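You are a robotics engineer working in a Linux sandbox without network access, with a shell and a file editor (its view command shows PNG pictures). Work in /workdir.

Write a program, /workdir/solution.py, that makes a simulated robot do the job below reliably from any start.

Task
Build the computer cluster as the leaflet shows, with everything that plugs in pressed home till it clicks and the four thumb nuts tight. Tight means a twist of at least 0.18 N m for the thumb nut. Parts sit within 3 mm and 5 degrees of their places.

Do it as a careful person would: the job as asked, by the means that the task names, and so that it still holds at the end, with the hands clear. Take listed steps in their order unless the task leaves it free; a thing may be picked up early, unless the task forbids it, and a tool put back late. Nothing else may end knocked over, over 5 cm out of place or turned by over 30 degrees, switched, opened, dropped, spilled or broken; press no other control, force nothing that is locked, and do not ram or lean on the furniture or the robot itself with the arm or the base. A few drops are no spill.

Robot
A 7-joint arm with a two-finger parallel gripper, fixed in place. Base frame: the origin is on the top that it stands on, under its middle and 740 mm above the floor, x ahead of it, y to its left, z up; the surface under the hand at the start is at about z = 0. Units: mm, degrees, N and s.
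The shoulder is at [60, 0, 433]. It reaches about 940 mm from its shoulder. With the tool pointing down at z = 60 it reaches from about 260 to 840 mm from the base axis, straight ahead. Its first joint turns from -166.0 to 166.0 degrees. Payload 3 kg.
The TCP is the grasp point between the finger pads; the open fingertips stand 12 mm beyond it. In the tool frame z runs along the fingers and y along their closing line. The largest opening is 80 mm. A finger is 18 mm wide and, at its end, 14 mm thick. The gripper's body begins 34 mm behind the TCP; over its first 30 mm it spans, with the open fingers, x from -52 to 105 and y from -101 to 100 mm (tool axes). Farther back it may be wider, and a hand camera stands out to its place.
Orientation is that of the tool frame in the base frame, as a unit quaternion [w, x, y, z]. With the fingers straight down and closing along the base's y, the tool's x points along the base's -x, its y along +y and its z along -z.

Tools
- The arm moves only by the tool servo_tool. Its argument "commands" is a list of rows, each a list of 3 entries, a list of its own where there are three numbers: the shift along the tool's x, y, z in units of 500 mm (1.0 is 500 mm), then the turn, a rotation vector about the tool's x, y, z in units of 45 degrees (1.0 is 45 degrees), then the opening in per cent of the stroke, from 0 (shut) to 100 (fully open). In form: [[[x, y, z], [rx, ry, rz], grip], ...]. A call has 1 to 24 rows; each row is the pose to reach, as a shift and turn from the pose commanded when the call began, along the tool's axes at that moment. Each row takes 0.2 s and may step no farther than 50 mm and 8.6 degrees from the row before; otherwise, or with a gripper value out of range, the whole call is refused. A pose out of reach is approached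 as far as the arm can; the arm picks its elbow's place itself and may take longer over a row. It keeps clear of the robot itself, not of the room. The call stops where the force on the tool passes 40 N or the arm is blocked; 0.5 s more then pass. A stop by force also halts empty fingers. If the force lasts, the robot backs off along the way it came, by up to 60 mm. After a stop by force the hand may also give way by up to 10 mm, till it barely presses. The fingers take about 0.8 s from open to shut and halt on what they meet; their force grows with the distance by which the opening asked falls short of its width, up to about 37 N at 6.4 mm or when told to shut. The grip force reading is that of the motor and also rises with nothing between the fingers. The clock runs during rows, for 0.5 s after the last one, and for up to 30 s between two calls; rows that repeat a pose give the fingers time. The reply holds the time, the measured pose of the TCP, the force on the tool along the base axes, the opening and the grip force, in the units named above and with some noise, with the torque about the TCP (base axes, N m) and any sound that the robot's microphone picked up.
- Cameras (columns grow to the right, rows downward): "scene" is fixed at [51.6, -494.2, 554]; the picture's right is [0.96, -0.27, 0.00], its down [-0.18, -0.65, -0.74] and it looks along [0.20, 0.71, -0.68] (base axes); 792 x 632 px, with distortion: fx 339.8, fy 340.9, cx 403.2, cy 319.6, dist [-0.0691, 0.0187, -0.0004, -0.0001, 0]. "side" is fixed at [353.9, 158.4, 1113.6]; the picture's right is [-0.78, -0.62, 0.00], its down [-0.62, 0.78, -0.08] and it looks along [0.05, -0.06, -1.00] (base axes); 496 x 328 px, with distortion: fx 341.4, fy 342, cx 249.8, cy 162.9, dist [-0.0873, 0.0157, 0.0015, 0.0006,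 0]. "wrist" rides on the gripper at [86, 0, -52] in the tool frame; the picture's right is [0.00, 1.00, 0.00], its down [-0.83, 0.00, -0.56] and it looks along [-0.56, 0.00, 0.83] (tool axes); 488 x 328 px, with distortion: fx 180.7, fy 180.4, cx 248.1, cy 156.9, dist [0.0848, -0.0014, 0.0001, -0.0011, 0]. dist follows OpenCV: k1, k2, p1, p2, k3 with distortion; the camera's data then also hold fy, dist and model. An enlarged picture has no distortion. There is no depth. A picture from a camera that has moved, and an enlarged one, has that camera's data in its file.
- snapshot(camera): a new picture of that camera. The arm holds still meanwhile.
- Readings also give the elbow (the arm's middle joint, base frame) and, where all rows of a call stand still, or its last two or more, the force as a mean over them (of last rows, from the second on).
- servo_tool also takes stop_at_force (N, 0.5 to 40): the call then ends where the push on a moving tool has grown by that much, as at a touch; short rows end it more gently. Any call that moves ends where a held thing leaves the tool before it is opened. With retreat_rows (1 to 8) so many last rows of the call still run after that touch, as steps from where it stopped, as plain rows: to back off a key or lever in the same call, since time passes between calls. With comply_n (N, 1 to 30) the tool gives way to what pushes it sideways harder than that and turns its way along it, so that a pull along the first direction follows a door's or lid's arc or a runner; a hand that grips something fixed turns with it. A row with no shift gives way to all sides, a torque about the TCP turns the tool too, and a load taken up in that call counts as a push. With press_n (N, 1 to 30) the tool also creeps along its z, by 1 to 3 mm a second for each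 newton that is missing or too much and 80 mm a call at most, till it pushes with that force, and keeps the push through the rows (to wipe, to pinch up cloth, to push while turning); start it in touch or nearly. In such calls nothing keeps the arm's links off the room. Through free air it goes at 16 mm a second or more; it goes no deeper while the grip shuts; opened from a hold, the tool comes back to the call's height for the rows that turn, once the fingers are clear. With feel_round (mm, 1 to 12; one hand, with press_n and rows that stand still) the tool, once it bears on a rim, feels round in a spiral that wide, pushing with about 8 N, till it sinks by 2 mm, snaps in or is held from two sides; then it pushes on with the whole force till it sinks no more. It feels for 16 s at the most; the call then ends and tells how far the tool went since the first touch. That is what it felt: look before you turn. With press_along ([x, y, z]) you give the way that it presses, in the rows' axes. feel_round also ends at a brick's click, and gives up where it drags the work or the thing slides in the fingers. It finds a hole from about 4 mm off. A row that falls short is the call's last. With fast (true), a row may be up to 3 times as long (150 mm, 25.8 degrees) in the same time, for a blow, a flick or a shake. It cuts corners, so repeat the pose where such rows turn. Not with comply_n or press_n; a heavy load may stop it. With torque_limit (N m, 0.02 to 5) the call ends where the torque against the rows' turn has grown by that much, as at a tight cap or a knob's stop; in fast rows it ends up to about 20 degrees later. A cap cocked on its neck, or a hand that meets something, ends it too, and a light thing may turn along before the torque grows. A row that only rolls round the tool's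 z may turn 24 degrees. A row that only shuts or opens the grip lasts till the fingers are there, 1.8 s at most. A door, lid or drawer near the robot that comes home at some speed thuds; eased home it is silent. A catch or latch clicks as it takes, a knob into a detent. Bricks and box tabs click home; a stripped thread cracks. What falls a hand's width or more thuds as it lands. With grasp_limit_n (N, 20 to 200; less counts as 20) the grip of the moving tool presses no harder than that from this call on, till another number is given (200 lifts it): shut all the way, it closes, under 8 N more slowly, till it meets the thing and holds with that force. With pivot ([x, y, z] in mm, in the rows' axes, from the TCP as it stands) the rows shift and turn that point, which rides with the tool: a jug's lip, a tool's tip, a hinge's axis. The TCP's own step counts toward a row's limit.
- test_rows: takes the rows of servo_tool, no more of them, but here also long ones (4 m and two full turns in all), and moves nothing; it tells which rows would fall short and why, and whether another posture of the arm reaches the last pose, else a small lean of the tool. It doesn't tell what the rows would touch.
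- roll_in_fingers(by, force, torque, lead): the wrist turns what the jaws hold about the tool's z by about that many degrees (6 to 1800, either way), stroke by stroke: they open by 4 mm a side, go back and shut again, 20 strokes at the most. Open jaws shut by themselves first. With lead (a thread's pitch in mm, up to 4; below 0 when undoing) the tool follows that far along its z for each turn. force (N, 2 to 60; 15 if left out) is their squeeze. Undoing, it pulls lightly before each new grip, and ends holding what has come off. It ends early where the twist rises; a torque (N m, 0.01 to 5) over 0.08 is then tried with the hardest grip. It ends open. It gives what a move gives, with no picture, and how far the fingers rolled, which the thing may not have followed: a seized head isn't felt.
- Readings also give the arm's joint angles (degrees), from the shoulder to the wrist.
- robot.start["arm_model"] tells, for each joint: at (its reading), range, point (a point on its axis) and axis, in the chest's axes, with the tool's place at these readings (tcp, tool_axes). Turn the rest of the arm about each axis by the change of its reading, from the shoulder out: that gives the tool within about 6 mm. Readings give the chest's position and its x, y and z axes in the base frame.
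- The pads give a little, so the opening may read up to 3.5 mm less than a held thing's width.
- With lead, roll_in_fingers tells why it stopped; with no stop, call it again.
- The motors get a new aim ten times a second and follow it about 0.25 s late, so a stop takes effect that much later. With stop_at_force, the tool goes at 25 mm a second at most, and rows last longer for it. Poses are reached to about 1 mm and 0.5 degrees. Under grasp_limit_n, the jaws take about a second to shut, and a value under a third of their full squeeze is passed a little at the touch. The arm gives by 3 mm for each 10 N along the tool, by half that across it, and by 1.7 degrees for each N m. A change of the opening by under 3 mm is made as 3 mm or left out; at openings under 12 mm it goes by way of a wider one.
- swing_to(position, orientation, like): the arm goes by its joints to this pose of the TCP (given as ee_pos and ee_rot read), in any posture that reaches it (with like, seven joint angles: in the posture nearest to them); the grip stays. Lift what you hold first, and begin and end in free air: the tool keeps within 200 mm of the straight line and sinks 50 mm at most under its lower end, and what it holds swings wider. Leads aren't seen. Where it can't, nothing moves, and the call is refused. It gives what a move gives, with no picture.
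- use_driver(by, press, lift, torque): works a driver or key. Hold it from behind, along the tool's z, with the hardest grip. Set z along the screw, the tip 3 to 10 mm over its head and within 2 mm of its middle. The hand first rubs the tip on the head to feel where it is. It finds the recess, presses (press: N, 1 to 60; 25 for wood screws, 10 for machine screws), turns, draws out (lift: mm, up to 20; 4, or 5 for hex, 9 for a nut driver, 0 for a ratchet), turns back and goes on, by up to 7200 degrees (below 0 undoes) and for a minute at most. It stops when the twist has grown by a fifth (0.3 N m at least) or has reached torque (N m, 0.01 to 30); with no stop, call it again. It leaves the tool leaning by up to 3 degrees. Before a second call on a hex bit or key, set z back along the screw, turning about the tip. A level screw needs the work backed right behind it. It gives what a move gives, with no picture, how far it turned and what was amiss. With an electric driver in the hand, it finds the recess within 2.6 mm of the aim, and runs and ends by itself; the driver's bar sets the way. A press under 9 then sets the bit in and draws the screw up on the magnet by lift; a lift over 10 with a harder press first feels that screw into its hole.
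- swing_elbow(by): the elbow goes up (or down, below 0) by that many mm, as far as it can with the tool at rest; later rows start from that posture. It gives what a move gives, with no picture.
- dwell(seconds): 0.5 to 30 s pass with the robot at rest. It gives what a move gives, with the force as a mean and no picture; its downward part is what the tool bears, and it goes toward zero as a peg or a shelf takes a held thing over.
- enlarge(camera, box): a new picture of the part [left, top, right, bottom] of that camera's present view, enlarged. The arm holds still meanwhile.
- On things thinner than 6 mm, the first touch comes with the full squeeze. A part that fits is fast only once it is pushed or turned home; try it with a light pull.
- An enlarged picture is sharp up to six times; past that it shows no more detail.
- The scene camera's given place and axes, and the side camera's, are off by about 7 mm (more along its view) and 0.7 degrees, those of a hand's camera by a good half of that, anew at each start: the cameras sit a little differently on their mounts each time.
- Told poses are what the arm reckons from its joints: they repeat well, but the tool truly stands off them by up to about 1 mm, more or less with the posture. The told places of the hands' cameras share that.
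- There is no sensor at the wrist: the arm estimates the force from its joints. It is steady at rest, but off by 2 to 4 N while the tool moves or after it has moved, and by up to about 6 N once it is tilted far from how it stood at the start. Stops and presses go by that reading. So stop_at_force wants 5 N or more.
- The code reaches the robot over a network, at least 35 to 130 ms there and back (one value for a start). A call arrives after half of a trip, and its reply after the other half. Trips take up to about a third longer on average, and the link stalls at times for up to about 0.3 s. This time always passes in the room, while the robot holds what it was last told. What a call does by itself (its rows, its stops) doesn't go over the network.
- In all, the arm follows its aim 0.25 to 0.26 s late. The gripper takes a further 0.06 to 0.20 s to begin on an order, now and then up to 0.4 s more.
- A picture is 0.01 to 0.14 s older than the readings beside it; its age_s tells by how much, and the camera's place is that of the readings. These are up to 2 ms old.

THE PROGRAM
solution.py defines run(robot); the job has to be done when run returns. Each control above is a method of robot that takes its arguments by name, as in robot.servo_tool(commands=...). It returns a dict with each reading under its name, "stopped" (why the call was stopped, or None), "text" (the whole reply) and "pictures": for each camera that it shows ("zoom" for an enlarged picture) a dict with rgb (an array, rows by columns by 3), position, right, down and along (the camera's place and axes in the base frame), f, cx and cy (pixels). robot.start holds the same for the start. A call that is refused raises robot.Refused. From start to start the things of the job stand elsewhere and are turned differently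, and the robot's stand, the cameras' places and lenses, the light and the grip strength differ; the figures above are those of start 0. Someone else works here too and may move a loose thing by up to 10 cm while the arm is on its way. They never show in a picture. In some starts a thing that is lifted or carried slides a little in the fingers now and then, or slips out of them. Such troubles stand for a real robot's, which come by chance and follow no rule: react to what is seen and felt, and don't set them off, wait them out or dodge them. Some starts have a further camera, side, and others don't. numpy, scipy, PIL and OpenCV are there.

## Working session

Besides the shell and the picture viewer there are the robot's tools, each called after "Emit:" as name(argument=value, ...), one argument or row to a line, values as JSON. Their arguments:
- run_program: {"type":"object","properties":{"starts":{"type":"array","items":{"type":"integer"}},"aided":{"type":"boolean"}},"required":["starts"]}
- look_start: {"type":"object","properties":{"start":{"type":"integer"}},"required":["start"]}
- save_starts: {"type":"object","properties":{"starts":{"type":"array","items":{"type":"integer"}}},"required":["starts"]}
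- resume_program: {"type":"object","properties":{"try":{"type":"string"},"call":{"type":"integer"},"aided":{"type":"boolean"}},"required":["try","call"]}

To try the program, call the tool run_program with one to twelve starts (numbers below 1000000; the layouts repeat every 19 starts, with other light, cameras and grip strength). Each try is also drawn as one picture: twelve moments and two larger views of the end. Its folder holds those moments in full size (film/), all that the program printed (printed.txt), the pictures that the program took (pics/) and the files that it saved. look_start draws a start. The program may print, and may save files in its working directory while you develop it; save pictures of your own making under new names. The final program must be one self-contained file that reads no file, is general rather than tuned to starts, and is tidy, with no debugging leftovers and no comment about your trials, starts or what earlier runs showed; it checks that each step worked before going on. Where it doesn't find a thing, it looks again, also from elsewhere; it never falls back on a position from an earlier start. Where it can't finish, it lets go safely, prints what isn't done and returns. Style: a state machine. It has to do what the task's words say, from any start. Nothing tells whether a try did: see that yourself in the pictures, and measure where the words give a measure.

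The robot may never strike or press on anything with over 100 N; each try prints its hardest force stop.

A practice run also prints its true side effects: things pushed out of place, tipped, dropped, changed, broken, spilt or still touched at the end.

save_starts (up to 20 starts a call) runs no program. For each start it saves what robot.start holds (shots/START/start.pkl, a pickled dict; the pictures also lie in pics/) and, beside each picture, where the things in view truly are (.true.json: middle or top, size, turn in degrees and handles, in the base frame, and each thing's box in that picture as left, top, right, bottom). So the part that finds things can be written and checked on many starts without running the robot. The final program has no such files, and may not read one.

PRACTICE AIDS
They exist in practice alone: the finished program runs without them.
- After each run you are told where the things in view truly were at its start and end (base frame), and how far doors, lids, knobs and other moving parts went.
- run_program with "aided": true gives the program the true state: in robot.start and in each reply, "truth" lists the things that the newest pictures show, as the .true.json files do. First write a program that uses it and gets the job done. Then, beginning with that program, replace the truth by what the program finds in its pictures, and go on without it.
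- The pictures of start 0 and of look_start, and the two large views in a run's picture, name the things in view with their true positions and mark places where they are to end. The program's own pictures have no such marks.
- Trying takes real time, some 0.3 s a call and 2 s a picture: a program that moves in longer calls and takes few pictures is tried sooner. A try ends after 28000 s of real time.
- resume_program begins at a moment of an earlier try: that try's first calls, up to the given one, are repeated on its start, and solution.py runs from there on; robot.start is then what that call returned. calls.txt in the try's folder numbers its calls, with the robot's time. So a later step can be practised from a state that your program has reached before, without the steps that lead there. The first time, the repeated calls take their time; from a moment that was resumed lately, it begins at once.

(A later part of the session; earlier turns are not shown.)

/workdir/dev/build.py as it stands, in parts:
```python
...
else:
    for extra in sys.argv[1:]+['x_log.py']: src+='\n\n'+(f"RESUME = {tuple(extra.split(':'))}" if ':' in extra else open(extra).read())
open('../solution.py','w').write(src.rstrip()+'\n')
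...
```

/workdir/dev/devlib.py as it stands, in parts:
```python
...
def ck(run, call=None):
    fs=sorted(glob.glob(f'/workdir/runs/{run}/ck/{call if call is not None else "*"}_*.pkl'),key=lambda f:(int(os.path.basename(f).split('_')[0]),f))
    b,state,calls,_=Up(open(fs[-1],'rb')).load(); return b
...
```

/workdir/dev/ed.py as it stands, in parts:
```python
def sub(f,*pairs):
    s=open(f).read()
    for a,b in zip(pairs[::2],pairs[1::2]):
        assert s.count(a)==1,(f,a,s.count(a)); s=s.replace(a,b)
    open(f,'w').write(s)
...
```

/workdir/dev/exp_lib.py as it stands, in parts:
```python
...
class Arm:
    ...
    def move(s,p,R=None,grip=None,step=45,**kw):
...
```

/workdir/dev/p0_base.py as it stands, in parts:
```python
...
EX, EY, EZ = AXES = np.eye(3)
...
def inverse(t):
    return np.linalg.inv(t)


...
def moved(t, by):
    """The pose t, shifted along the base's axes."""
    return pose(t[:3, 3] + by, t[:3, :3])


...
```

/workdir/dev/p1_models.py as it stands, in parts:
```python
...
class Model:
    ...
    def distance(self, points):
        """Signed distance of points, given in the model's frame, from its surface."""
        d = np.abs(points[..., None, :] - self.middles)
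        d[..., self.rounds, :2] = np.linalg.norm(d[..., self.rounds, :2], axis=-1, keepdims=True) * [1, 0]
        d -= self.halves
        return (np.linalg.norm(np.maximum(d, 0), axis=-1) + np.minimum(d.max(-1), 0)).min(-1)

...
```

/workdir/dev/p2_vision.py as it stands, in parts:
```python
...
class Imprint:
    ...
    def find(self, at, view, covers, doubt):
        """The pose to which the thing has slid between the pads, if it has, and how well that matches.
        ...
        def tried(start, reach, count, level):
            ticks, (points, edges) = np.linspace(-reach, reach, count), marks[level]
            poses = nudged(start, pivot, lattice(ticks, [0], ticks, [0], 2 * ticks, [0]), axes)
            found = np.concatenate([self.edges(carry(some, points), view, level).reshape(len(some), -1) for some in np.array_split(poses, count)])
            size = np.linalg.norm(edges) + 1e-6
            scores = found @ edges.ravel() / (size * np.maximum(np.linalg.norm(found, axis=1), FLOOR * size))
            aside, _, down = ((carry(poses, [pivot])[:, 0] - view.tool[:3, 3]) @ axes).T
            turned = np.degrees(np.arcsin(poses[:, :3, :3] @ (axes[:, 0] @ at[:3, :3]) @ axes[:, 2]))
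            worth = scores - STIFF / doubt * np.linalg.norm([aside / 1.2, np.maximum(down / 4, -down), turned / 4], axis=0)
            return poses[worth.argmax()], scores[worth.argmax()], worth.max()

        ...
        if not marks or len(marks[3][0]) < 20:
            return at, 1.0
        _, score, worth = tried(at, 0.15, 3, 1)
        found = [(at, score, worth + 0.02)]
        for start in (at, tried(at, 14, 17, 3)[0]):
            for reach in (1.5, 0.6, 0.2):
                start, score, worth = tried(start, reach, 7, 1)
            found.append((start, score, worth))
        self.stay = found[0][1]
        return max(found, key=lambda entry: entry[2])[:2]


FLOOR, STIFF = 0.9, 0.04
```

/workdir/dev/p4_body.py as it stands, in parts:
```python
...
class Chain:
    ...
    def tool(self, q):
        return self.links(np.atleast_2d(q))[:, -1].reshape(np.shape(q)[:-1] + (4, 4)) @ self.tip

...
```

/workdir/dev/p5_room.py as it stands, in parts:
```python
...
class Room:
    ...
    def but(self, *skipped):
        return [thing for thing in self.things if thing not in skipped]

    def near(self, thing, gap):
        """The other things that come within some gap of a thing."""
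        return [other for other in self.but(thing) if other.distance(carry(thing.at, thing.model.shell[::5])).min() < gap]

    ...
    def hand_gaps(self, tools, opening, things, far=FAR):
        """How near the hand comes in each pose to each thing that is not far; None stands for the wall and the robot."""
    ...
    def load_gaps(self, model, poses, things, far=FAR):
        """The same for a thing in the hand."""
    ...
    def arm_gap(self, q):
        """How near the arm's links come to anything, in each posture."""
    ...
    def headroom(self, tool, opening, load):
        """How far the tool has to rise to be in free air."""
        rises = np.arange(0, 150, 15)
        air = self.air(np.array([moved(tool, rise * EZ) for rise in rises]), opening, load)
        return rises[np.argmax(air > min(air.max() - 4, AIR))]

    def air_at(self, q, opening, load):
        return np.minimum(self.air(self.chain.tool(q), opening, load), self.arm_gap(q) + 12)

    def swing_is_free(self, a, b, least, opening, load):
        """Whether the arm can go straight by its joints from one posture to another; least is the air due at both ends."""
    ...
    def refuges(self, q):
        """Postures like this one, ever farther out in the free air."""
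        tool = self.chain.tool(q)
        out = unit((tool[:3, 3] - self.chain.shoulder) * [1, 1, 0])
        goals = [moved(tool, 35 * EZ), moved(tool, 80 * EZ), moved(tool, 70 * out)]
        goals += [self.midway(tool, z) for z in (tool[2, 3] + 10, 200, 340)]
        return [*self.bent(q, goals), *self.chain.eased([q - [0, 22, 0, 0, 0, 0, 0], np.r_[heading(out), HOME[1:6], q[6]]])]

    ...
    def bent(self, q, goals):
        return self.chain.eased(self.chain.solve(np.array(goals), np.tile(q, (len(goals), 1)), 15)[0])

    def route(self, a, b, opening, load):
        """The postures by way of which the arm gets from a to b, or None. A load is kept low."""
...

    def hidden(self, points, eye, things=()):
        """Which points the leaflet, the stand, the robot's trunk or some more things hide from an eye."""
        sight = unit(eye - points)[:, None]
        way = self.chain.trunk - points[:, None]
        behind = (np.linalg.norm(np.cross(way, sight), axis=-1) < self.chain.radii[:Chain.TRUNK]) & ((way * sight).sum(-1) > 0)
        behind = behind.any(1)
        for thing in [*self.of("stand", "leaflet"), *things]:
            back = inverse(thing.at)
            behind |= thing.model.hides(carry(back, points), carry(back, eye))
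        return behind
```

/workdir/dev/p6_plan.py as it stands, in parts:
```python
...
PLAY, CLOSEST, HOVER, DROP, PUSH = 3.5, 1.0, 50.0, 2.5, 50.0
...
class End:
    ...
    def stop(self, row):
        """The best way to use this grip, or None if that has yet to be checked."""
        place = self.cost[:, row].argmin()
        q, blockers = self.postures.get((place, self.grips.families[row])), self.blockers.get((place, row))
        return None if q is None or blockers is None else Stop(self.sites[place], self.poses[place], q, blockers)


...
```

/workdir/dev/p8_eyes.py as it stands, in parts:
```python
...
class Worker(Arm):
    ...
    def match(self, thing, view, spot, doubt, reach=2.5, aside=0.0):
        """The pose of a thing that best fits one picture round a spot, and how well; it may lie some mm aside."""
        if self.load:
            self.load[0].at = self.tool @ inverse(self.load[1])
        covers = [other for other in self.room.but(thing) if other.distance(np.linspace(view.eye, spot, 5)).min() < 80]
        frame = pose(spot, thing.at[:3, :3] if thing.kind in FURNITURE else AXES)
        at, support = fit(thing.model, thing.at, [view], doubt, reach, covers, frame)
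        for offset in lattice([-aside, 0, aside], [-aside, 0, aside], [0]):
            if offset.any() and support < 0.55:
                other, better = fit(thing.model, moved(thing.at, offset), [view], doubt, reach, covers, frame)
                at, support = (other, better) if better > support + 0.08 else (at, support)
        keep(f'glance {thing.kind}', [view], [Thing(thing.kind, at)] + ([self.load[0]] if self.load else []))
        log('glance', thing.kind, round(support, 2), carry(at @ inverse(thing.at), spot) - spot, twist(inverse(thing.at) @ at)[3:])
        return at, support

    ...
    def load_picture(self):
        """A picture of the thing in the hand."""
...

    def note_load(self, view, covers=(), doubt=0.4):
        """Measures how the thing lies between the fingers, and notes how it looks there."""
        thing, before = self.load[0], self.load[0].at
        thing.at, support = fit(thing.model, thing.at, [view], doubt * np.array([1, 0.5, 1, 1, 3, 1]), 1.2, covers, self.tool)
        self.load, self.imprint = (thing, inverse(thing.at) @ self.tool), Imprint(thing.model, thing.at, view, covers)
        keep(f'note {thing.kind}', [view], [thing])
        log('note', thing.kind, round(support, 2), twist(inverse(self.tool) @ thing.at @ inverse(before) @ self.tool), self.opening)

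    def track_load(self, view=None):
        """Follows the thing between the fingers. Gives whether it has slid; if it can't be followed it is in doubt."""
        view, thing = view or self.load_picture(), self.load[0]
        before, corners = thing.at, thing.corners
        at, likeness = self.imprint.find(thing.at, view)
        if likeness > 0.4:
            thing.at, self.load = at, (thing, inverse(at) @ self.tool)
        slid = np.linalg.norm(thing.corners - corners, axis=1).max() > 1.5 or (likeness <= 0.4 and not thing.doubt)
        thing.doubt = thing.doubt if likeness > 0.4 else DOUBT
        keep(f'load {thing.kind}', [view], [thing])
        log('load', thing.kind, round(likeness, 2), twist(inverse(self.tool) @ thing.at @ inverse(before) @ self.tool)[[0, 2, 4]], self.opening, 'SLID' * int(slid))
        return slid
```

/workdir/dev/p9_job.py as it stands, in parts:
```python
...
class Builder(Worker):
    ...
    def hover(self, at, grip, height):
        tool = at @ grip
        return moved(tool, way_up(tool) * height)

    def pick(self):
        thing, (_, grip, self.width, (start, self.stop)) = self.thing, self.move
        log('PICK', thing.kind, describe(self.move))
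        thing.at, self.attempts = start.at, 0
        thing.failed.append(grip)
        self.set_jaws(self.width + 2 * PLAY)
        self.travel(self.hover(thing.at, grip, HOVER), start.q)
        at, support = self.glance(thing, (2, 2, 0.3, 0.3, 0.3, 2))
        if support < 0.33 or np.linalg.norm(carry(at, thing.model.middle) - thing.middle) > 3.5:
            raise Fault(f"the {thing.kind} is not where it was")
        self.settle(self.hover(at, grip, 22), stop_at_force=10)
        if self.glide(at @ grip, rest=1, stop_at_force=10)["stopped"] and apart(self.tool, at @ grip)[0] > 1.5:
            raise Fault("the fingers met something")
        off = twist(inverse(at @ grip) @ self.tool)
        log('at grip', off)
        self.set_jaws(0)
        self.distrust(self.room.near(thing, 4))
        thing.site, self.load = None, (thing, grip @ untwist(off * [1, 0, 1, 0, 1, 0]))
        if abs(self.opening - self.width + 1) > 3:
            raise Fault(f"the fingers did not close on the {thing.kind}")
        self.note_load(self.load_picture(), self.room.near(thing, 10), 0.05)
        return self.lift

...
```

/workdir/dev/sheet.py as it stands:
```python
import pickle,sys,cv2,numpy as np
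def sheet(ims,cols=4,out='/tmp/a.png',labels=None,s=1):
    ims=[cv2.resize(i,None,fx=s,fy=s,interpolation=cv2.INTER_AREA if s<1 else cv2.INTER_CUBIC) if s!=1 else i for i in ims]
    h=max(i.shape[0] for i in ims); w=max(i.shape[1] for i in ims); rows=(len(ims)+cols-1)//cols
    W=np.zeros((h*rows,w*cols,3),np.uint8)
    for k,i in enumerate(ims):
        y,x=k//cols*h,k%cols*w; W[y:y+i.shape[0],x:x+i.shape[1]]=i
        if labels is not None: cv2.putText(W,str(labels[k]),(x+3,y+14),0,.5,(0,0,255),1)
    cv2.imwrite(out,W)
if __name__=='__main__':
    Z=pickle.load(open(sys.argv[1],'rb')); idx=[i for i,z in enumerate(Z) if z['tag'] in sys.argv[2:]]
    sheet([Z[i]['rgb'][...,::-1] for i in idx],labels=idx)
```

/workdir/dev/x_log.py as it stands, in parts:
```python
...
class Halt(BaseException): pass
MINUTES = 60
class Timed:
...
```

```bash
cd /workdir/dev; cat ed.py; cat t_imp2.py; cat devlib.py; cat t_sim.py; cat lg.sh rp.sh
```

```text
def sub(f,*pairs):
    s=open(f).read()
    for a,b in zip(pairs[::2],pairs[1::2]):
        assert s.count(a)==1,(f,a,s.count(a)); s=s.replace(a,b)
    open(f,'w').write(s)
def between(f,a,b,new):
    s=open(f).read(); i=s.index(a); j=s.index(b,i) if b else len(s); open(f,'w').write(s[:i]+new+s[j:])
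from devlib import *
import re
def sequences(run):
    seqs=[]; call=0
    for l in open(f'/workdir/runs/{run}/log.txt'):
        m=re.match(r'== (\w+) call (\d+)',l)
        if m: state=m[1]
        if l.startswith('PICK'): name=l.split()[1]+' '+l.split()[3]
        m=re.match(r'\[(\d+)\] (note|load) \S+ (\S+)',l)
        if m and m[2]=='note': seqs.append([name,int(m[1])])
        elif m: seqs[-1].append((int(m[1]),'SLID' in l,state))
    return seqs
def cov(k,at,room,v):
    mid=carry(at,MODELS[k].middle)
    return [t for t in (Thing(*x) for x in room) if not (t.kind==k and apart(t.at,at)[0]<3) and t.distance(np.linspace(v.eye,mid,5)).min()<40]
if __name__=='__main__':
  for run in sys.argv[2:]:
    for name,n0,*seq in sequences(run):
        if not seq or (sys.argv[1]=='s' and not any(s for _,s,_ in seq)): continue
        (v,),((k,at),),room=kept(run,n0); M=MODELS[k]; me=Thing(k,at)
        imp=Imprint(M,at,v,cov(k,at,room,v)); g=inverse(v.tool)@at; out=f'{run[9:]} {name} [{n0}]'; show=False
        for n,sl,st in seq[:7]:
            (v,),((_,a0),),room=kept(run,n); a=v.tool@g; imp.stay=0; b,sc=imp.find(a,v,cov(k,a0,room,v),3 if st=="recover" else 1); d=twist(inverse(v.tool)@b@inverse(a)@v.tool)
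            way=np.linalg.norm(carry(a,M.corners)-carry(b,M.corners),axis=1).max()
            if sc>.4: g=inverse(v.tool)@b
            out+=f' |{n}{"S"*sl}{"i"*(st in("insert","recover"))} {sc:.2f}'+(f'/{imp.stay:.2f} {d[[0,2,4]].round(1)}'.replace('  ',' ') if way>.8 else ''); show|=sl or way>1.5 or sc<.45
        if show: print(out,flush=True)
import os; os.environ["OPENBLAS_NUM_THREADS"]="1"
import glob,pickle,os,sys
HERE=os.path.dirname(os.path.abspath(__file__))
def log(*a): print(*a)
def keep(*a): pass
for f in sorted(glob.glob(HERE+'/p[0-9]_*.py')): exec(compile(open(f).read(),f,'exec'))
from sheet import sheet
np.set_printoptions(precision=2,suppress=True,linewidth=160)
def draw(view,items,s=2,gain=1):
    im=cv2.resize(np.clip(view.rgb[...,::-1]*float(gain),0,255).astype('u1'),None,fx=s,fy=s,interpolation=cv2.INTER_CUBIC)
    for model,at in items:
        p,t,seen,_=model.edges_from(carry(inverse(at),view.eye)); h=model.step*.3
        a=(view.project(carry(at,(p-t*h)[seen]))+.5)*s-.5; b=(view.project(carry(at,(p+t*h)[seen]))+.5)*s-.5
        for u,v in zip(a,b):
            if abs(u).max()<5000 and abs(v).max()<5000: cv2.line(im,tuple((u*16).astype(int)),tuple((v*16).astype(int)),(255,0,255),1,cv2.LINE_AA,4)
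    return im
def load_views(path):
    out=[]
    for d in pickle.load(open(path,'rb')):
        v=View.__new__(View); v.__dict__.update({k:x for k,x in d.items() if k in('rgb','f','centre','size','told','tool','opening','camera','eye','axes')}); v.hand=hand_at(round(d.get('opening',80),1)); v.known=[]; v.prepare(d.get('white'),lambda p,e: np.zeros(len(p),bool)); out.append(v)
    return out
def ortho(v,at,xr,yr,s):
    x,y=np.meshgrid(np.arange(*xr,1/s),np.arange(yr[1],yr[0],-1/s)); P=carry(at,np.stack([x,y,0*x],-1)); px=v.project(P)
    return sample(v.rgb[...,::-1].copy(),px),v.inside(px)&((P-v.eye)@v.axes[:,2]>10)
def gridlines(im,xr,yr,s,step):
    for a in range(int(np.ceil(xr[0]/step))*step,int(xr[1]),step): X=int((a-xr[0])*s); cv2.line(im,(X,0),(X,im.shape[0]),(255,160,0),1); cv2.putText(im,str(a),(X+1,11),0,.4,(0,0,255),1)
    for a in range(int(np.ceil(yr[0]/step))*step,int(yr[1]),step): Y=int((yr[1]-a)*s); cv2.line(im,(0,Y),(im.shape[1],Y),(255,160,0),1); cv2.putText(im,str(a),(1,Y-1),0,.4,(0,0,255),1)
    return im
import json,time
def run_dir(s): return sorted(d for d in glob.glob(f'/workdir/runs/0*_start{s}') if os.path.exists(d+'/fine.pkl'))[-1]
def chain_for(s): return Chain(pickle.load(open(f'/workdir/shots/{s%19}/start.pkl','rb')))
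def truth(s):
    seen={}
    for f in sorted(glob.glob(f'/workdir/shots/{s%19}/pics/*.true.json')):
        for t in json.load(open(f))['things']: seen[(t['name'],tuple(t['centre']))]=t
    K={'carrier':'board','fan':'deck'}
    for t in seen.values(): n=t['name'].replace(' computer card','').replace('plug-in ','').split()[0]; t['kind']=K.get(n,n)
    return list(seen.values())

class Up(pickle.Unpickler):
    def persistent_load(self, p):
        return MODELS[p[1]] if p[0] == 'model' else globals()[p[1]] if p[0] == 'class' else None
def ck(run, call=None):
    fs=sorted(glob.glob(f'/workdir/runs/{run}/ck/{call if call is not None else "*"}_*.pkl'),key=lambda f:(int(os.path.basename(f).split('_')[0]),f))
    b,state,calls,_=Up(open(fs[-1],'rb')).load(); return b
def mark(*a): pass
def describe(m):
    out = f'{m.cost:.1f} w{m.width:.0f} tcp{np.round(m.grip[:3,3]).astype(int)} -> {m.stops[-1].site.use}'
    for st in m.stops:
        tool = st.at @ m.grip; out += f' {np.degrees(np.arccos(-tool[2,2].clip(-1,1)))*np.sign(tool[2,0]+1e-3):.0f}° {st.at[:3,3].round()}'
    return out
def kept(run,n):
    ds,fitted,room=pickle.load(open(glob.glob(f'/workdir/runs/{run}/k/{n:04d}_*')[0],'rb')); out=[]
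    for d in ds:
        v=View.__new__(View); v.__dict__.update(d); v.hand=hand_at(round(d.get('opening',80),1)); v.known=[]; v.prepare(d.get('white'),lambda p,e: np.zeros(len(p),bool)); out.append(v)
    return out,fitted,room
def why(room,t,sites,n=10,here=True):
    ends=[[Site("here",None,guises(t))],sites]
    g=grips_of(t.kind,ends)
    for sites in ends:
        g=g.only(np.isfinite(End(room,t,sites,g,HOME,()).plain.min(0))); print('grips',len(g.costs),'fam',len(set(g.families)))
    E=[End(room,t,s,g,HOME,()) for s in ends]
    tot=g.costs+sum(e.least_costs(.3) for e in E)
    rows=np.argsort(tot); lead=rows[np.sort(np.unique(g.families[rows],return_index=True)[1])]
    for e in E: e.check_reach(lead)
    for r in lead[:n]:
        out=f'{tot[r]:.1f} w{g.widths[r]:.0f} {g.tools[r][:3,3].round()}'
        for e in E:
            p=e.cost[:,r].argmin(); gp=e.gaps(p,r); tool=e.poses[p]@g.tools[r]
            out+=f' | tilt {np.degrees(np.arccos(-tool[2,2])):.0f} eff {e.effort[p,r]:.1f} '+str({(k.kind if k else None):round(float(v),1) for k,v in gp.items() if v<3})
        print(out)
from devlib import *
class Sim(Builder):
    def __init__(self, room):
        self.room, self.chain, self.q, self.absent, self.lost = room, room.chain, HOME, [], []
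        self.steps, self.calibrated, self.troubles, self.surveys, self.searches = [], True, 0, 9, 9
    def missing(self): return Counter()
def simulate(room,name,verbose):
    b=Sim(room); n=0; T0=time.process_time()
    for t in room.things: t.score=max(t.score,.7); t.doubt=1.5 if t.kind=="leaflet" else t.doubt
    while n<70:
        t0=time.process_time(); state=b.choose()
        if state is None: break
        if state.__name__=='inspect': b.thing.doubt=0; continue
        if state.__name__=='push':
            t=next((t for t in room.of(*dict(b.open_sites()[0])) if t.loose and t.moves<6),None); r=t and plan_push(room,t,b.q)
            if r:
                d=(r[0][-1]-r[0][2])[:3,3]; print(name,'PUSH',t.kind,t.middle.round(),d.round(),r[0][0][:3,2].round(2),f'{time.process_time()-t0:.0f}s'); t.at=moved(t.at,d); t.moves+=1; continue
            left=b.open_sites()[0]; print(name,'STUCK',[k for k,_ in left],[t.middle.round() for t in room.of(*dict(left)) if t.loose]); b.steps=[[x for x in s if x not in left] for s in b.steps]; continue
        t,m=b.thing,b.move; a,c=m.stops; t.at=a.at; t1=time.process_time()
        if os.environ.get('WHY')==t.kind and t.site and c.site.use=='table': why(room,t,b.goals); return
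        r1=room.route(b.q,a.q,m.width+7,None); r2=room.route(a.q,c.q,m.width,(t,m.grip)); b.q=c.q; n+=1
        hs=r2 and lowest(room.chain.tool(np.array(r2))@inverse(m.grip),t.model.corners).round().astype(int).tolist()
        line=f"{name} {t.kind} {describe(m._replace(cost=m.cost-c.site.cost))} {r1 and len(r1)} {hs} {t1-t0:.0f}+{time.process_time()-t1:.0f}s"
        if verbose or r1 is None or r2 is None or m.cost-c.site.cost>{'fuse':7,'drive':5}.get(t.kind,4) or (c.site.use=='table' and t.moves) or max(hs+[0])>500: print(line,flush=True)
        t.at=c.at@shift(z=-DROP*(c.site.use=='holder')); t.site=c.site if c.site.use!='table' else None; t.moves+=c.site.use=='table'
    print(name,'moves',n,'staged',sum(t.moves for t in room.things),f'{time.process_time()-T0:.0f}s')
def room_of(s):
    f=f'/tmp/room{s}.pkl'; room=Room(chain_for(s))
    things=pickle.load(open(f,'rb')) if os.path.exists(f) else pickle.load(open(run_dir(s)+'/fine_more.pkl','rb'))['things']
    room.things=[Thing(k,a) for k,a in things]; return room
if __name__=='__main__':
    for s in map(int,sys.argv[2:]): simulate(room_of(s),s,sys.argv[1]=='v')
#!/bin/bash
# lg.sh run from to [width]: compact log
python3 - "$@" <<'P'
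import sys,re
run=sys.argv[1]; a=int(sys.argv[2]) if len(sys.argv)>2 else 0; b=int(sys.argv[3]) if len(sys.argv)>3 else 10**6; w=int(sys.argv[4]) if len(sys.argv)>4 else 170
call=0; out=[]
for l in open(f'/workdir/runs/{run}/log.txt'):
    l=l.rstrip(); m=re.match(r'== (\w+) call (\d+) t (\d+)',l)
    if m:
        call=int(m[2]); l=f'={m[1]} {call}'
        if m[1] in('choose','inspect'): continue
    l=re.sub(r"'stopped': .stopped in row (\d+): the force on the tool changed by as \w*.",r'touch\1',l); l=re.sub(r'\s+',' ',l).replace('[ ','[').replace(' ]',']').replace('servo_tool ','')
    if l.startswith('rolled'): l='rolled'+l[l.rindex('['):]
    l=l.replace("{'by': 1800, 'force': 15, 'torque': 0.25, 'lead': 1.0}",''); l=re.sub(r"\{touch(\d+).*?\}",r'touch\1',l)
    if re.search(r"\} \{'stops so far': '[^']*'\} ",l): continue
    if a<=call<=b: out.append(l[:w])
print('\n'.join(out).replace('\n=',' ='))
P
#!/bin/bash
# rp.sh run from to: compact replies
awk -v a=$2 -v b=$3 '$1>=a && $1<=b' /workdir/runs/$1/replies.txt | sed -E "s/ \| chest position.*1\.0\]\]//; s/ \| elbow: [^|]*//; s/\| joints allow[^|]*//; s/([0-9]\.[0-9]{2})[0-9]+/\1/g; s/gripper_force/gf/; s/servo_tool //; s/the commanded pose[^|]*//; s/joint angles/q/; s/'(position|orientation)': \[[^]]*\], //g; s/ee_rot[^|]*\| //; s/ \| / /g" | cut -c1-${4:-420}
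```

```bash
cd /workdir/dev; cat > /tmp/e1.py <<'E'
from ed import *
sub('p2_vision.py',
"        self.stay = found[0][1]\n", "",
"\n\nFLOOR, STIFF = 0.9, 0.04\n", "",
"FLOOR * size", "0.9 * size", "STIFF / doubt", "0.04 / doubt")
sub('p5_room.py',
"    def hidden(self, points, eye, things=()):",
'''    def screens(self, thing, eye, spot):
        """The things that may hide some of a thing, round a spot, from an eye."""
        return [other for other in self.but(thing) if other.distance(np.linspace(eye, spot, 5)).min() < 60]

    def hidden(self, points, eye, things=()):''')
sub('p8_eyes.py',
"        covers = [other for other in self.room.but(thing) if other.distance(np.linspace(view.eye, spot, 5)).min() < 80]\n",
"        covers = self.room.screens(thing, view.eye, spot)\n",
"    def note_load(self, view, covers=(), doubt=0.4):", "    def note_load(self, view, doubt=0.4):",
"        thing, before = self.load[0], self.load[0].at\n        thing.at, support",
"        thing, before = self.load[0], self.load[0].at\n        covers = self.room.screens(thing, view.eye, thing.middle)\n        thing.at, support",
"    def track_load(self, view=None):", "    def track_load(self, view=None, doubt=1):",
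"self.imprint.find(thing.at, view)", "self.imprint.find(thing.at, view, self.room.screens(thing, view.eye, thing.middle), doubt)")
sub('p9_job.py',
"self.note_load(self.load_picture(), self.room.near(thing, 10), 0.05)", "self.note_load(self.load_picture(), 0.05)",
"        if self.load:\n            self.track_load()\n            return self.replan", "        if self.load:\n            self.track_load(doubt=3)\n            return self.replan")
sub('x_log.py', "MINUTES = 60", "MINUTES = 115")
E
python3 /tmp/e1.py 2>&1 || PYTHONPATH=. python3 /tmp/e1.py; tail -c 300 p2_vision.py; cat p1_models.py
```

```text
Traceback (most recent call last):
  File "/tmp/e1.py", line 1, in <module>
    from ed import *
ModuleNotFoundError: No module named 'ed'
und = [(at, score, worth + 0.02)]
        for start in (at, tried(at, 14, 17, 3)[0]):
            for reach in (1.5, 0.6, 0.2):
                start, score, worth = tried(start, reach, 7, 1)
            found.append((start, score, worth))
        return max(found, key=lambda entry: entry[2])[:2]


# ----------------------------------------------------------------------------- models

class Solid:
    """A box, or an upright cylinder within that box. One without thickness is a mark on a face."""

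    def __init__(self, x, y, z, colour=None, round=False, hard=True, edges=True, corner=1.0, bevel=0.0):
        lo, hi = np.array([r if np.ndim(r) else (r, r) for r in (x, y, z)], float).T
        self.lo, self.hi, self.middle, self.half = lo, hi, (lo + hi) / 2, (hi - lo) / 2
        self.mark = self.half.min() == 0
        self.colour, self.round, self.corner, self.edges, self.bevel = colour, round, corner + bevel, edges, bevel
        self.hard, self.corners = hard and not self.mark, lattice(*zip(lo, hi))

    def edge_samples(self, step):
        """Rows of point, tangent, the normals of both faces, a cylinder's radius for its outline, and the bevel."""
        rows = []
        if self.round:
            radius = self.half[0]
            for a in spread(0, 2 * np.pi, min(step / radius, 0.6)):
                out = np.array([np.cos(a), np.sin(a), 0])
                for end in ([1] if self.mark else [-1, 1]):
                    point = self.middle + radius * out + end * self.half[2] * EZ
                    rows.append(np.r_[point, np.cross(EZ, out), end * EZ, EZ if self.mark else out, 0, self.bevel])
            if not self.mark:
                for z, side in lattice(spread(self.lo[2] + 1, self.hi[2] - 1, step), [-radius, radius]):
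                    rows.append(np.r_[self.middle[:2], z, EZ, 0 * EZ, 0 * EZ, side, 0])
            return rows
        for k in range(3):
            if self.half[k] < self.corner + 0.7:
                continue
            i, j = (k + 1) % 3, (k + 2) % 3
            for a, b in itertools.product(*([-1, 1] if self.half[n] else [1] for n in (i, j))):
                normals = (a * AXES[i], b * AXES[j])
                if self.mark:
                    normals = (AXES[np.argmin(self.half)],) * 2
                for s in spread(self.corner - self.half[k], self.half[k] - self.corner, step):
                    point = self.middle + a * self.half[i] * AXES[i] + b * self.half[j] * AXES[j] + s * AXES[k]
                    rows.append(np.r_[point, AXES[k], normals[0], normals[1], 0, self.bevel])
        return rows

    def skin_samples(self, step, rim=False):
        """Rows of point and normal all over the surface; with rim, out to the very edges."""
        def ticks(k, step=step):
            if rim:
                return np.linspace(self.lo[k], self.hi[k], int(np.ceil(2 * self.half[k] / step)) + 1)
            return spread(self.lo[k], self.hi[k], min(step, max(self.half[k], 2.5)))

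        faces = []
        for k, side in itertools.product(range(3), (-1, 1)):
            if (self.mark and (self.half[k] or side < 0)) or (self.round and k < 2):
                continue
            points = lattice(*([self.middle[k] + side * self.half[k]] if n == k else ticks(n) for n in range(3)))
            if self.round:
                points = points[np.linalg.norm((points - self.middle)[:, :2], axis=1) < self.half[0]]
            faces.append(np.c_[points, np.tile(side * AXES[k], (len(points), 1))])
        if self.round and not self.mark:
            a, z = lattice(spread(0, 2 * np.pi, min(step / self.half[0], 0.8)), ticks(2)).T
            out = np.c_[np.cos(a), np.sin(a), 0 * a]
            faces.append(np.c_[self.middle[:2] + self.half[0] * out[:, :2], z, out])
        return np.vstack(faces)


def about(middle, size):
    return middle - size / 2, middle + size / 2


def cylinder(x, y, diameter, z, colour=None, **more):
    return Solid(about(x, diameter), about(y, diameter), z, colour, round=True, **more)


def slotted(x, y, block, slot, z, colour, inside=None):
    """A socket or a tray's holder: a block with the mouth of a slot on its top."""
    return [Solid(about(x, block[0]), about(y, block[1]), z, colour),
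            Solid(about(x, slot[0]), about(y, slot[1]), z[1], inside)]


class Model:
    """The shape and the colours of one kind of thing."""

    def __init__(self, solids, step):
        self.solids, self.step = solids, step
        hard = [s for s in solids if s.hard]
        self.middles, self.halves = np.array([s.middle for s in hard]), np.array([s.half for s in hard])
        self.rounds = np.array([s.round for s in hard])
        self.lo, self.hi = (self.middles - self.halves).min(0), (self.middles + self.halves).max(0)
        self.middle, self.radius = (self.lo + self.hi) / 2, np.linalg.norm(self.hi - self.lo) / 2
        self.corners = lattice(*zip(self.lo, self.hi))
        self.colours = sorted({s.colour for s in solids if s.colour})

    def distance(self, points):
        """Signed distance of points, given in the model's frame, from its surface."""
        d = np.abs(points[..., None, :] - self.middles)
        d[..., self.rounds, :2] = np.linalg.norm(d[..., self.rounds, :2], axis=-1, keepdims=True) * [1, 0]
        d -= self.halves
        return (np.linalg.norm(np.maximum(d, 0), axis=-1) + np.minimum(d.max(-1), 0)).min(-1)

    def hides(self, points, eye):
        """Which points lie behind the model as seen from eye; all in the model's frame."""
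        ray = eye - points
        slope = 1 / np.where(np.abs(ray) < 1e-6, 1e-6, ray)[:, None]
        start = points[:, None] - self.middles
        a, b = (-self.halves - start) * slope, (self.halves - start) * slope
        near, far = np.minimum(a, b).max(-1), np.maximum(a, b).min(-1)
        if self.rounds.any():
            s, r = start[:, self.rounds, :2], ray[:, None, :2]
            rr = (r * r).sum(-1) + 1e-9
            mid = -(s * r).sum(-1) / rr
            room = mid ** 2 - ((s * s).sum(-1) - self.halves[self.rounds, 0] ** 2) / rr
            half = np.sqrt(np.abs(room)) * np.sign(room)
            near[:, self.rounds] = np.maximum(near[:, self.rounds], mid - half)
            far[:, self.rounds] = np.minimum(far[:, self.rounds], mid + half)
        return ((np.maximum(near, 0) < far) & (near < 1)).any(1)

    @cached_property
    def edges(self):
        rows = np.array([row for s in self.solids if s.edges for row in s.edge_samples(self.step)])
        return rows[(rows[:, 12] != 0) | (self.distance(rows[:, :3] + 0.1 * (rows[:, 6:9] + rows[:, 9:12])) > 0)]

    def edges_from(self, eye):
        """Points and tangents of the edges, which of them an eye sees, and the points lifted off the surface."""
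        points, tangents, one, two, radius, bevel = np.split(self.edges, [3, 6, 9, 12, 13], axis=1)
        sight = unit(eye - points)
        side, first, second = unit(np.cross(tangents, sight)), (one * sight).sum(1), (two * sight).sum(1)
        lifted = points + side * radius + 0.1 * (one + two + side * np.sign(radius))
        crest = np.where((first * second < 0)[:, None], side * (side * (one + two)).sum(1, keepdims=True), one + two)
        points = points + side * radius + bevel * (unit(crest) - one - two)
        facing = (np.maximum(first, second) > 0.12) | (radius[:, 0] != 0)
        facing &= np.abs((tangents * sight).sum(1)) < 0.97
        facing[facing] = ~self.hides(lifted[facing], eye)
        return points, tangents, facing, lifted

    @cached_property
    def skin(self):
        """Points, normals and colours on the faces that show a known colour."""
        rows, colours = [], []
        for k, solid in enumerate(self.solids):
            if solid.colour:
                own = solid.skin_samples(self.step * 1.4)
                own = own[self.distance(own[:, :3] + 0.1 * own[:, 3:]) > 0]
                for mark in self.solids[k + 1:]:
                    if mark.mark:
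                        own = own[(np.abs(own[:, :3] - mark.middle) > mark.half + 0.5).any(1)]
                rows.append(own)
                colours += [solid.colour] * len(own)
        rows = np.vstack(rows)
        return rows[:, :3], rows[:, 3:], np.array(colours)

    @lru_cache(maxsize=None)
    def look_from(self, direction, most):
        """What shows from a direction: short pieces of edges as starts and ends, and patches as colour, points and weight."""
        def thinned(points, count):
            points = points[np.random.default_rng(0).permutation(len(points))[:int(count) + 2]]
            return np.float32(np.c_[points, np.ones(len(points))].T)

        eye = self.middle + unit(direction) * (300 + 2 * self.radius)
        rims, tangents, shown, _ = self.edges_from(eye)
        points, normals, colours = self.skin
        seen = (normals * unit(eye - points)).sum(1) > 0.25
        seen[seen] = ~self.hides((points + 0.1 * normals)[seen], eye)
        names, counts = np.unique(colours[seen], return_counts=True)
        weights = np.minimum(counts, 12) * np.where(names == "pale", 0.4, 1.0) * counts ** 0.25
        patches = [(name, thinned(points[seen & (colours == name)], 0.6 * most * weight), weight)
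                   for name, weight in zip(names, weights / max(weights.sum(), 1))]
        most *= 2 if self.radius > 100 else 1
        return thinned(rims[shown], most), thinned((rims + tangents)[shown], most), patches

    @cached_property
    def shell(self):
        """Points all over the surface, for clearances."""
        points = np.vstack([s.skin_samples(np.clip(s.half.max() / 4, 3.5, 14), rim=True)[:, :3]
                            for s in self.solids if s.hard])
        return points[self.distance(points) > -0.3].astype(np.float32)


CARD_COLOURS = ("red", "yellow", "blue", "purple")
STUDS = lattice([-101.0, 101.0], [-51.0, 51.0])
BOARD_SEAT, STUD_TOP, BOARD_TOP, SOCKET_TOP, HOLDER_TOP, DECK_TOP = 16.0, 90.0, 1.6, 11.6, 14.0, 3.0
CARD_SOCKETS = {colour: (-72.0 + 40 * k, 22.0) for k, colour in enumerate(CARD_COLOURS)}
DRIVE_SOCKETS = [(x, -36.0) for x, _ in CARD_SOCKETS.values()]
POWER_SOCKET, FUSE_SOCKET = (83.0, 14.0), (83.0, -26.0)
CARD_HOLDERS = [(x, 26.2) for x in (-72.0, -24.0, 24.0, 72.0)]
DRIVE_HOLDERS = [(x, -38.0) for x, _ in CARD_HOLDERS]
POWER_HOLDER, FUSE_HOLDER = (94.0, 24.0), (94.0, -30.0)


def card_model(colour):
    """Like all plug-in parts it stands along z with its tab below z = 0. Its fins face +x."""
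    fins = [Solid(12.2, about(y, 1.9), (0, 35.8), colour) for y in (-10.6, 0, 10.6)]
    return Model([Solid((0.75, 12.2), (-22.1, 22.1), (0, 35.8), colour), Solid((-0.75, 0.75), (-28, 28), (0, 42), colour),
                  Solid((-0.75, 0.75), (-22.3, 22.3), (-7, 0), "brass"),
                  Solid((-3.7, -0.75), (-20, 20), (4, 23), edges=False)] + fins, 5)


def board_model():
    top = (BOARD_TOP, SOCKET_TOP)
    solids = [Solid((-111, 111), (-61, 61), (0, BOARD_TOP), "green", corner=5)]
    solids += [cylinder(x, y, 6.6, BOARD_TOP) for x, y in STUDS]
    for colour, (x, y) in CARD_SOCKETS.items():
        solids += slotted(x, y, (13.2, 54), (3.8, 46.5), top, colour)
    for x, y in DRIVE_SOCKETS:
        solids += slotted(x, y, (10.8, 30), (5.3, 22.4), top, "black")
    solids += slotted(*POWER_SOCKET, (14.2, 36.2), (5.5, 27.5), top, "pale")
    return Model(solids + slotted(*FUSE_SOCKET, (10.2, 24.2), (3.5, 17.7), top, "orange"), 8)


def card_tray_model():
    solids = [Solid((-98.3, 98.3), (-61, 61), (1.5, 3.5), "dark", corner=6)]
    for card, drive in zip(CARD_HOLDERS, DRIVE_HOLDERS):
        solids += slotted(*card, (30, 62), (3.1, 46.8), (3.5, HOLDER_TOP), "dark")
        solids += slotted(*drive, (20, 36), (4.2, 21.7), (3.5, HOLDER_TOP), "dark")
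    return Model(solids, 8)


def power_tray_model():
    solids = [Solid((-116.3, 116.3), (-55.2, 55.2), (1.5, 3.5), "dark", corner=6)]
    solids += slotted(*POWER_HOLDER, (26, 44), (5.4, 27.8), (3.5, HOLDER_TOP), "dark")
    solids += slotted(*FUSE_HOLDER, (14, 26), (2.2, 18), (3.5, HOLDER_TOP), "dark")
    return Model(solids + [cylinder(x, 28, 5.6, (3.5, 17.5)) for x in (-94, -48, -2, 44)], 6)


def base_model():
    solids = [Solid((-117.6, 117.6), (-67.8, 67.8), (0.5, 9.5), "steel", corner=8)]
    for x, y in STUDS:
        solids += [cylinder(x, y, 12.7, (9.5, BOARD_SEAT)), cylinder(x, y, 5.4, (BOARD_SEAT, 76)),
                   cylinder(x, y, 6, (76, 87.7)), cylinder(x, y, 3.5, (87.7, STUD_TOP))]
    return Model(solids, 6)


def deck_model():
    solids = [Solid((-7, 7), (-32, 32), (DECK_TOP, 23), "black", corner=4),
              Solid((-111, 111), (-61, 61), (0, DECK_TOP), "pale", corner=6)]
    solids += [Solid(about(x, 50), (-25, 25), (DECK_TOP, 13), "grille", corner=4) for x in (-54.5, 54.5)]
    return Model(solids + [cylinder(x, y, 6.6, DECK_TOP) for x, y in STUDS], 8)


def leaflet_model():
    """An A3 sheet; y runs up from the middle of its lower edge."""
    cells = [Solid((x, x + 101), (93, 268), 0, corner=3) for x in (-202, -101, 0, 101)]
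    drawings = [Solid(about(x, 46), about(y, 16), 0, "green", edges=False) for x, y in ((-48, 222), (52, 208), (153, 208))]
    prop = [Solid((-190, 190), (0.65 * depth, 297 - 1.55 * depth), (-depth, -2), edges=False) for depth in (40, 80, 120)]
    return Model([Solid((-210, 210), (0, 297), (-2, 0)), *prop, Solid((-202, 202), (8, 181), 0), *cells, *drawings,
                  Solid((39, 158), (13, 84), 0), *(cylinder(x, y, 10, 0, "brass") for x, y in lattice([47, 150], [20, 77]))], 12)


MODELS = {
    **{colour: card_model(colour) for colour in CARD_COLOURS},
    "drive": Model([Solid((-5.1, 5.1), (-14.8, 14.8), (0, 36.1), "pale", bevel=0.8),
                    Solid((-1.1, 1.1), (-10.2, 10.2), (-6, 0), "black", bevel=0.4), Solid(5.1, (-12.05, 12.05), (12.1, 28.2)),
                    Solid(5.1, (-10, 10), (14.5, 25.5), "print", edges=False)], 3.5),
    "power": Model([Solid((-10, 10), (-19, 19), (0, 26.5), "pale", bevel=1.2),
                    *(Solid((-1.6, 1.6), y, (-5.7, 0), "black", bevel=0.3) for y in ((-13.4, 3.8), (6.6, 13.4))),
                    Solid((-5, 5), (4, 14), 26.5, "green"), Solid(10, (-12, 12), (7, 19), "print", edges=False)], 3.5),
    "fuse": Model([Solid((-3.4, 3.4), (-9.2, 9.2), (0, 13), "orange"), Solid((-0.5, 0.5), (-8.2, 8.2), (-6, 0), "pale")], 2),
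    "spacer": Model([cylinder(0, 0, 15, (0, 60), "black")], 3),
    "nut": Model([cylinder(0, 0, 25.4, (5, 16), "brass"), cylinder(0, 0, 14, (0, 5), edges=False),
                  cylinder(0, 0, 6.4, 16)], 4),
    "board": board_model(), "deck": deck_model(), "base": base_model(),
    "card tray": card_tray_model(), "power tray": power_tray_model(), "leaflet": leaflet_model(),
    "stand": Model([Solid((-180, 147), (-127, 217), (68, 100)), Solid((-200, -180), (-127, 217), (100, 900))], 12),
}
```

```bash
cd /workdir/dev; ./lg.sh 023_start1 1755 1790 150 | head -30; echo; ./lg.sh 023_start12 1465 1490 150 | head -20; echo; ./lg.sh 023_start9 368 400 150 | head -20
```

```text
=lift 1767
[315] load spacer 0.13 [0. 0. 0.] 13.6 SLID
[316] note spacer 0.74 [-0.32 -0.19 -0.27 -0.23 -0.83 -0.01] 13.6 =replan 1770
REPLAN spacer 4.4 w15 tcp[0 0 56] -> table 6° [150. 500. 0.] =bring 1770
 travel 0 None
FAULT the arm did not get through =recover 1770
[317] load spacer 0.94 [0. 0. 0.] 13.6 =replan 1771
REPLAN spacer 4.4 w15 tcp[0 0 56] -> table 6° [150. 500. 0.] =bring 1771
 travel 0 None
FAULT the arm did not get through =recover 1771
[318] load spacer 0.94 [0. 0. 0.] 13.6 =replan 1772
REPLAN spacer 4.4 w15 tcp[0 0 56] -> table 6° [150. 500. 0.] =bring 1772
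 travel 0 None
FAULT the arm did not get through =recover 1772
[319] load spacer 0.94 [0. 0. 0.] 13.6 =replan 1773
REPLAN spacer 4.4 w15 tcp[0 0 56] -> table 6° [150. 500. 0.] =bring 1773
 travel 0 None
FAULT the arm did not get through =recover 1773
[320] load spacer 0.94 [0. 0. 0.] 13.6 =replan 1774
REPLAN spacer 0.9 w15 tcp[0 0 56] -> table 6° [150. 500. 0.] =bring 1774
 travel 0 None
FAULT the arm did not get through =recover 1774
EARLY STOP

=recover 1472
[277] load power 0.72 [-3.35 -1.47 23.57] 37.4 SLID =replan 1475
REPLAN power 3.1 w38 tcp[-2 0 28] -> holder -21° [421. -326. 17.] =bring 1475
 travel 0 None
FAULT the arm did not get through =recover 1475
[278] load power 0.72 [-0. 0. 0.] 37.4 =replan 1476
REPLAN power 3.1 w38 tcp[-2 0 28] -> holder -21° [421. -326. 17.] =bring 1476
 travel 0 None
FAULT the arm did not get through =recover 1476
[279] load power 0.73 [-0. 0. 0.] 37.4 =replan 1477
REPLAN power 3.1 w38 tcp[-2 0 28] -> holder -21° [421. -326. 17.] =bring 1477
 travel 0 None
FAULT the arm did not get through =recover 1477
[280] load power 0.72 [-0. 0. 0.] 37.4 =replan 1478
REPLAN power 3.2 w38 tcp[-2 0 28] -> holder -21° [421. -326. 17.] =bring 1478
 travel 0 None
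FAULT the arm did not get through =recover 1478
[281] load power 0.72 [0. 0. 0.] 37.4 =replan 1479
REPLAN power 3.5 w38 tcp[-2 0 28] -> holder -21° [421. -326. 17.] =bring 1479
 travel 0 None

=release 368
opened [-0.2 0.16 0.44] [0.2, -0.2, 1.1]
 travel 0 2
 travel 0 2
[50] close red [524.65 309.24 8.25] 0.79 moved [1.73 0.79] up [1. 0.01 0.01 3.9] =pick 378
PICK red 6.6 w44 tcp[17 0 27] -> holder 50° [513. 296. 4.] -40° [429. 397. 17.]
 travel 0 None
FAULT the arm did not get through =recover 379
 travel 0 2
 travel 0 2
[51] close red [524.58 309.34 8.76] 0.76 moved [0.54 0.86] up [1. 0.01 0.01 4.38] =pick 387
PICK red 6.2 w44 tcp[19 0 30] -> holder -35° [513. 296. 4.] 55° [429. 301. 17.]
 travel 135 2
[52] glance red 0.64 [0.18 -0.1 -0.18] [0.03 0.09 0.47]
at grip [-0.61 -0.06 0.07 -0.04 0.03 0.41]
[53] note red 0.47 [0.02 0. 0.02 0.01 -0.05 -0.01] 43.1
```

```bash
cd /workdir/dev; cat > t_rt.py <<'E'
from devlib import *
def parts(room,tool,opening,load):
    things=room.but(load and load[0]); g=room.hand_gaps(tool[None],opening,things); out={(k.kind if k else None):round(float(v[0]),1) for k,v in g.items() if v[0]<25}
    if load: out.update({'L'+str(k.kind if k else None):round(float(v[0]),1) for k,v in room.load_gaps(load[0].model,tool[None]@inverse(load[1]),things).items() if v[0]<25})
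    return out
def case(run,call):
    b=ck(run,call); room=b.room
    if b.load: goal=b.hover(b.stop.at,b.load[1],b.stop.site.depth+HOVER); q=b.stop.q; op=b.opening
    else: goal=b.hover(b.move.stops[0].at,b.move.grip,HOVER); q=b.move.stops[0].q; op=b.move.width+7
    drop=room.headroom(goal,op,b.load); high=moved(goal,drop*EZ); q=room.bent(q,[high])[0] if drop else q
    return b,room,b.q,q,op,b.load
if __name__=='__main__':
  for run,call in [('023_start1',1770),('023_start12',1475),('023_start9',378)]:
    b,room,a,q,op,load=case(run,call)
    print(run,'a',a,b.tool[:3,3],parts(room,b.tool,op,load),room.arm_gap(a[None]),'rise',room.headroom(b.tool,op,load))
    print('  b',q,room.chain.tool(q)[:3,3],parts(room,room.chain.tool(q),op,load),room.arm_gap(q[None]))
    for nm,x in(('a',a),('b',q)):
        R=np.array(room.refuges(x)); le=room.air_at(np.array([x,*R]),op,load)-4
        print('  ',nm,le,[int(room.swing_is_free(x,r,le[[0,k+1]],op,load)) for k,r in enumerate(R)])
    t=time.time(); print(room.route(a,q,op,load) is not None,time.time()-t)
E
python3 t_rt.py
```

```text
023_start1 a [ 46.6  22.4  21.4 159.1 123.1  -3.9 -59. ] [183.2 182.9 105.6] {'stand': 23.7} [86.31] rise 0
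  b [ 81.55  31.78  -1.   131.03  18.91  19.33  62.73] [149.83 500.39 105.54] {} [167.13]
   a [19.57 25.5  26.   -1.77 26.   26.   26.   26.   26.  ] [0, 0, 1, 0, 0, 0, 0, 0]
   b [26. 26. 26. 26. 26. 26. 26. 26. 26.] [1, 1, 1, 1, 1, 1, 1, 1]
False 0.6894364356994629
023_start12 a [-13.8  13.1  -6.6 166.3 -98.5   4.2 -11.5] [298.3 -19.7 124.7] {'Lbase': 24.0} [9.] rise 0
  b [ -63.83   35.5    17.31  125.92    6.82   36.02 -143.36] [ 421.64 -323.94   97.55] {} [156.58]
   a [17.    7.91 26.   15.41 26.   26.   26.   17.   26.  ] [0, 0, 0, 0, 0, 0, 0, 0]
   b [26. 26. 26. 26. 26. 26. 26. 26. 26.] [1, 1, 1, 1, 1, 1, 1, 1]
False 0.8712248802185059
023_start9 a [39.7 45.4 -7.5 95.7  7.5 59.4 73.5] [561.4 330.4 127.2] {'leaflet': 23.6} [51.77] rise 0
  b [35.57 69.52  2.02 62.49 -9.57 97.61 -6.81] [531.17 316.25  70.81] {'leaflet': 12.2} [29.72]
   a [20.01 26.   26.   -0.42 26.   26.   26.   26.   26.  ] [1, 1, 1, 1, 1, 1, 1, 1]
   b [ 8.23  1.41 -2.12  8.45  5.38  9.65 26.   12.3  26.  ] [1, 0, 1, 1, 0, 0, 0, 0]
False 0.7317945957183838
```

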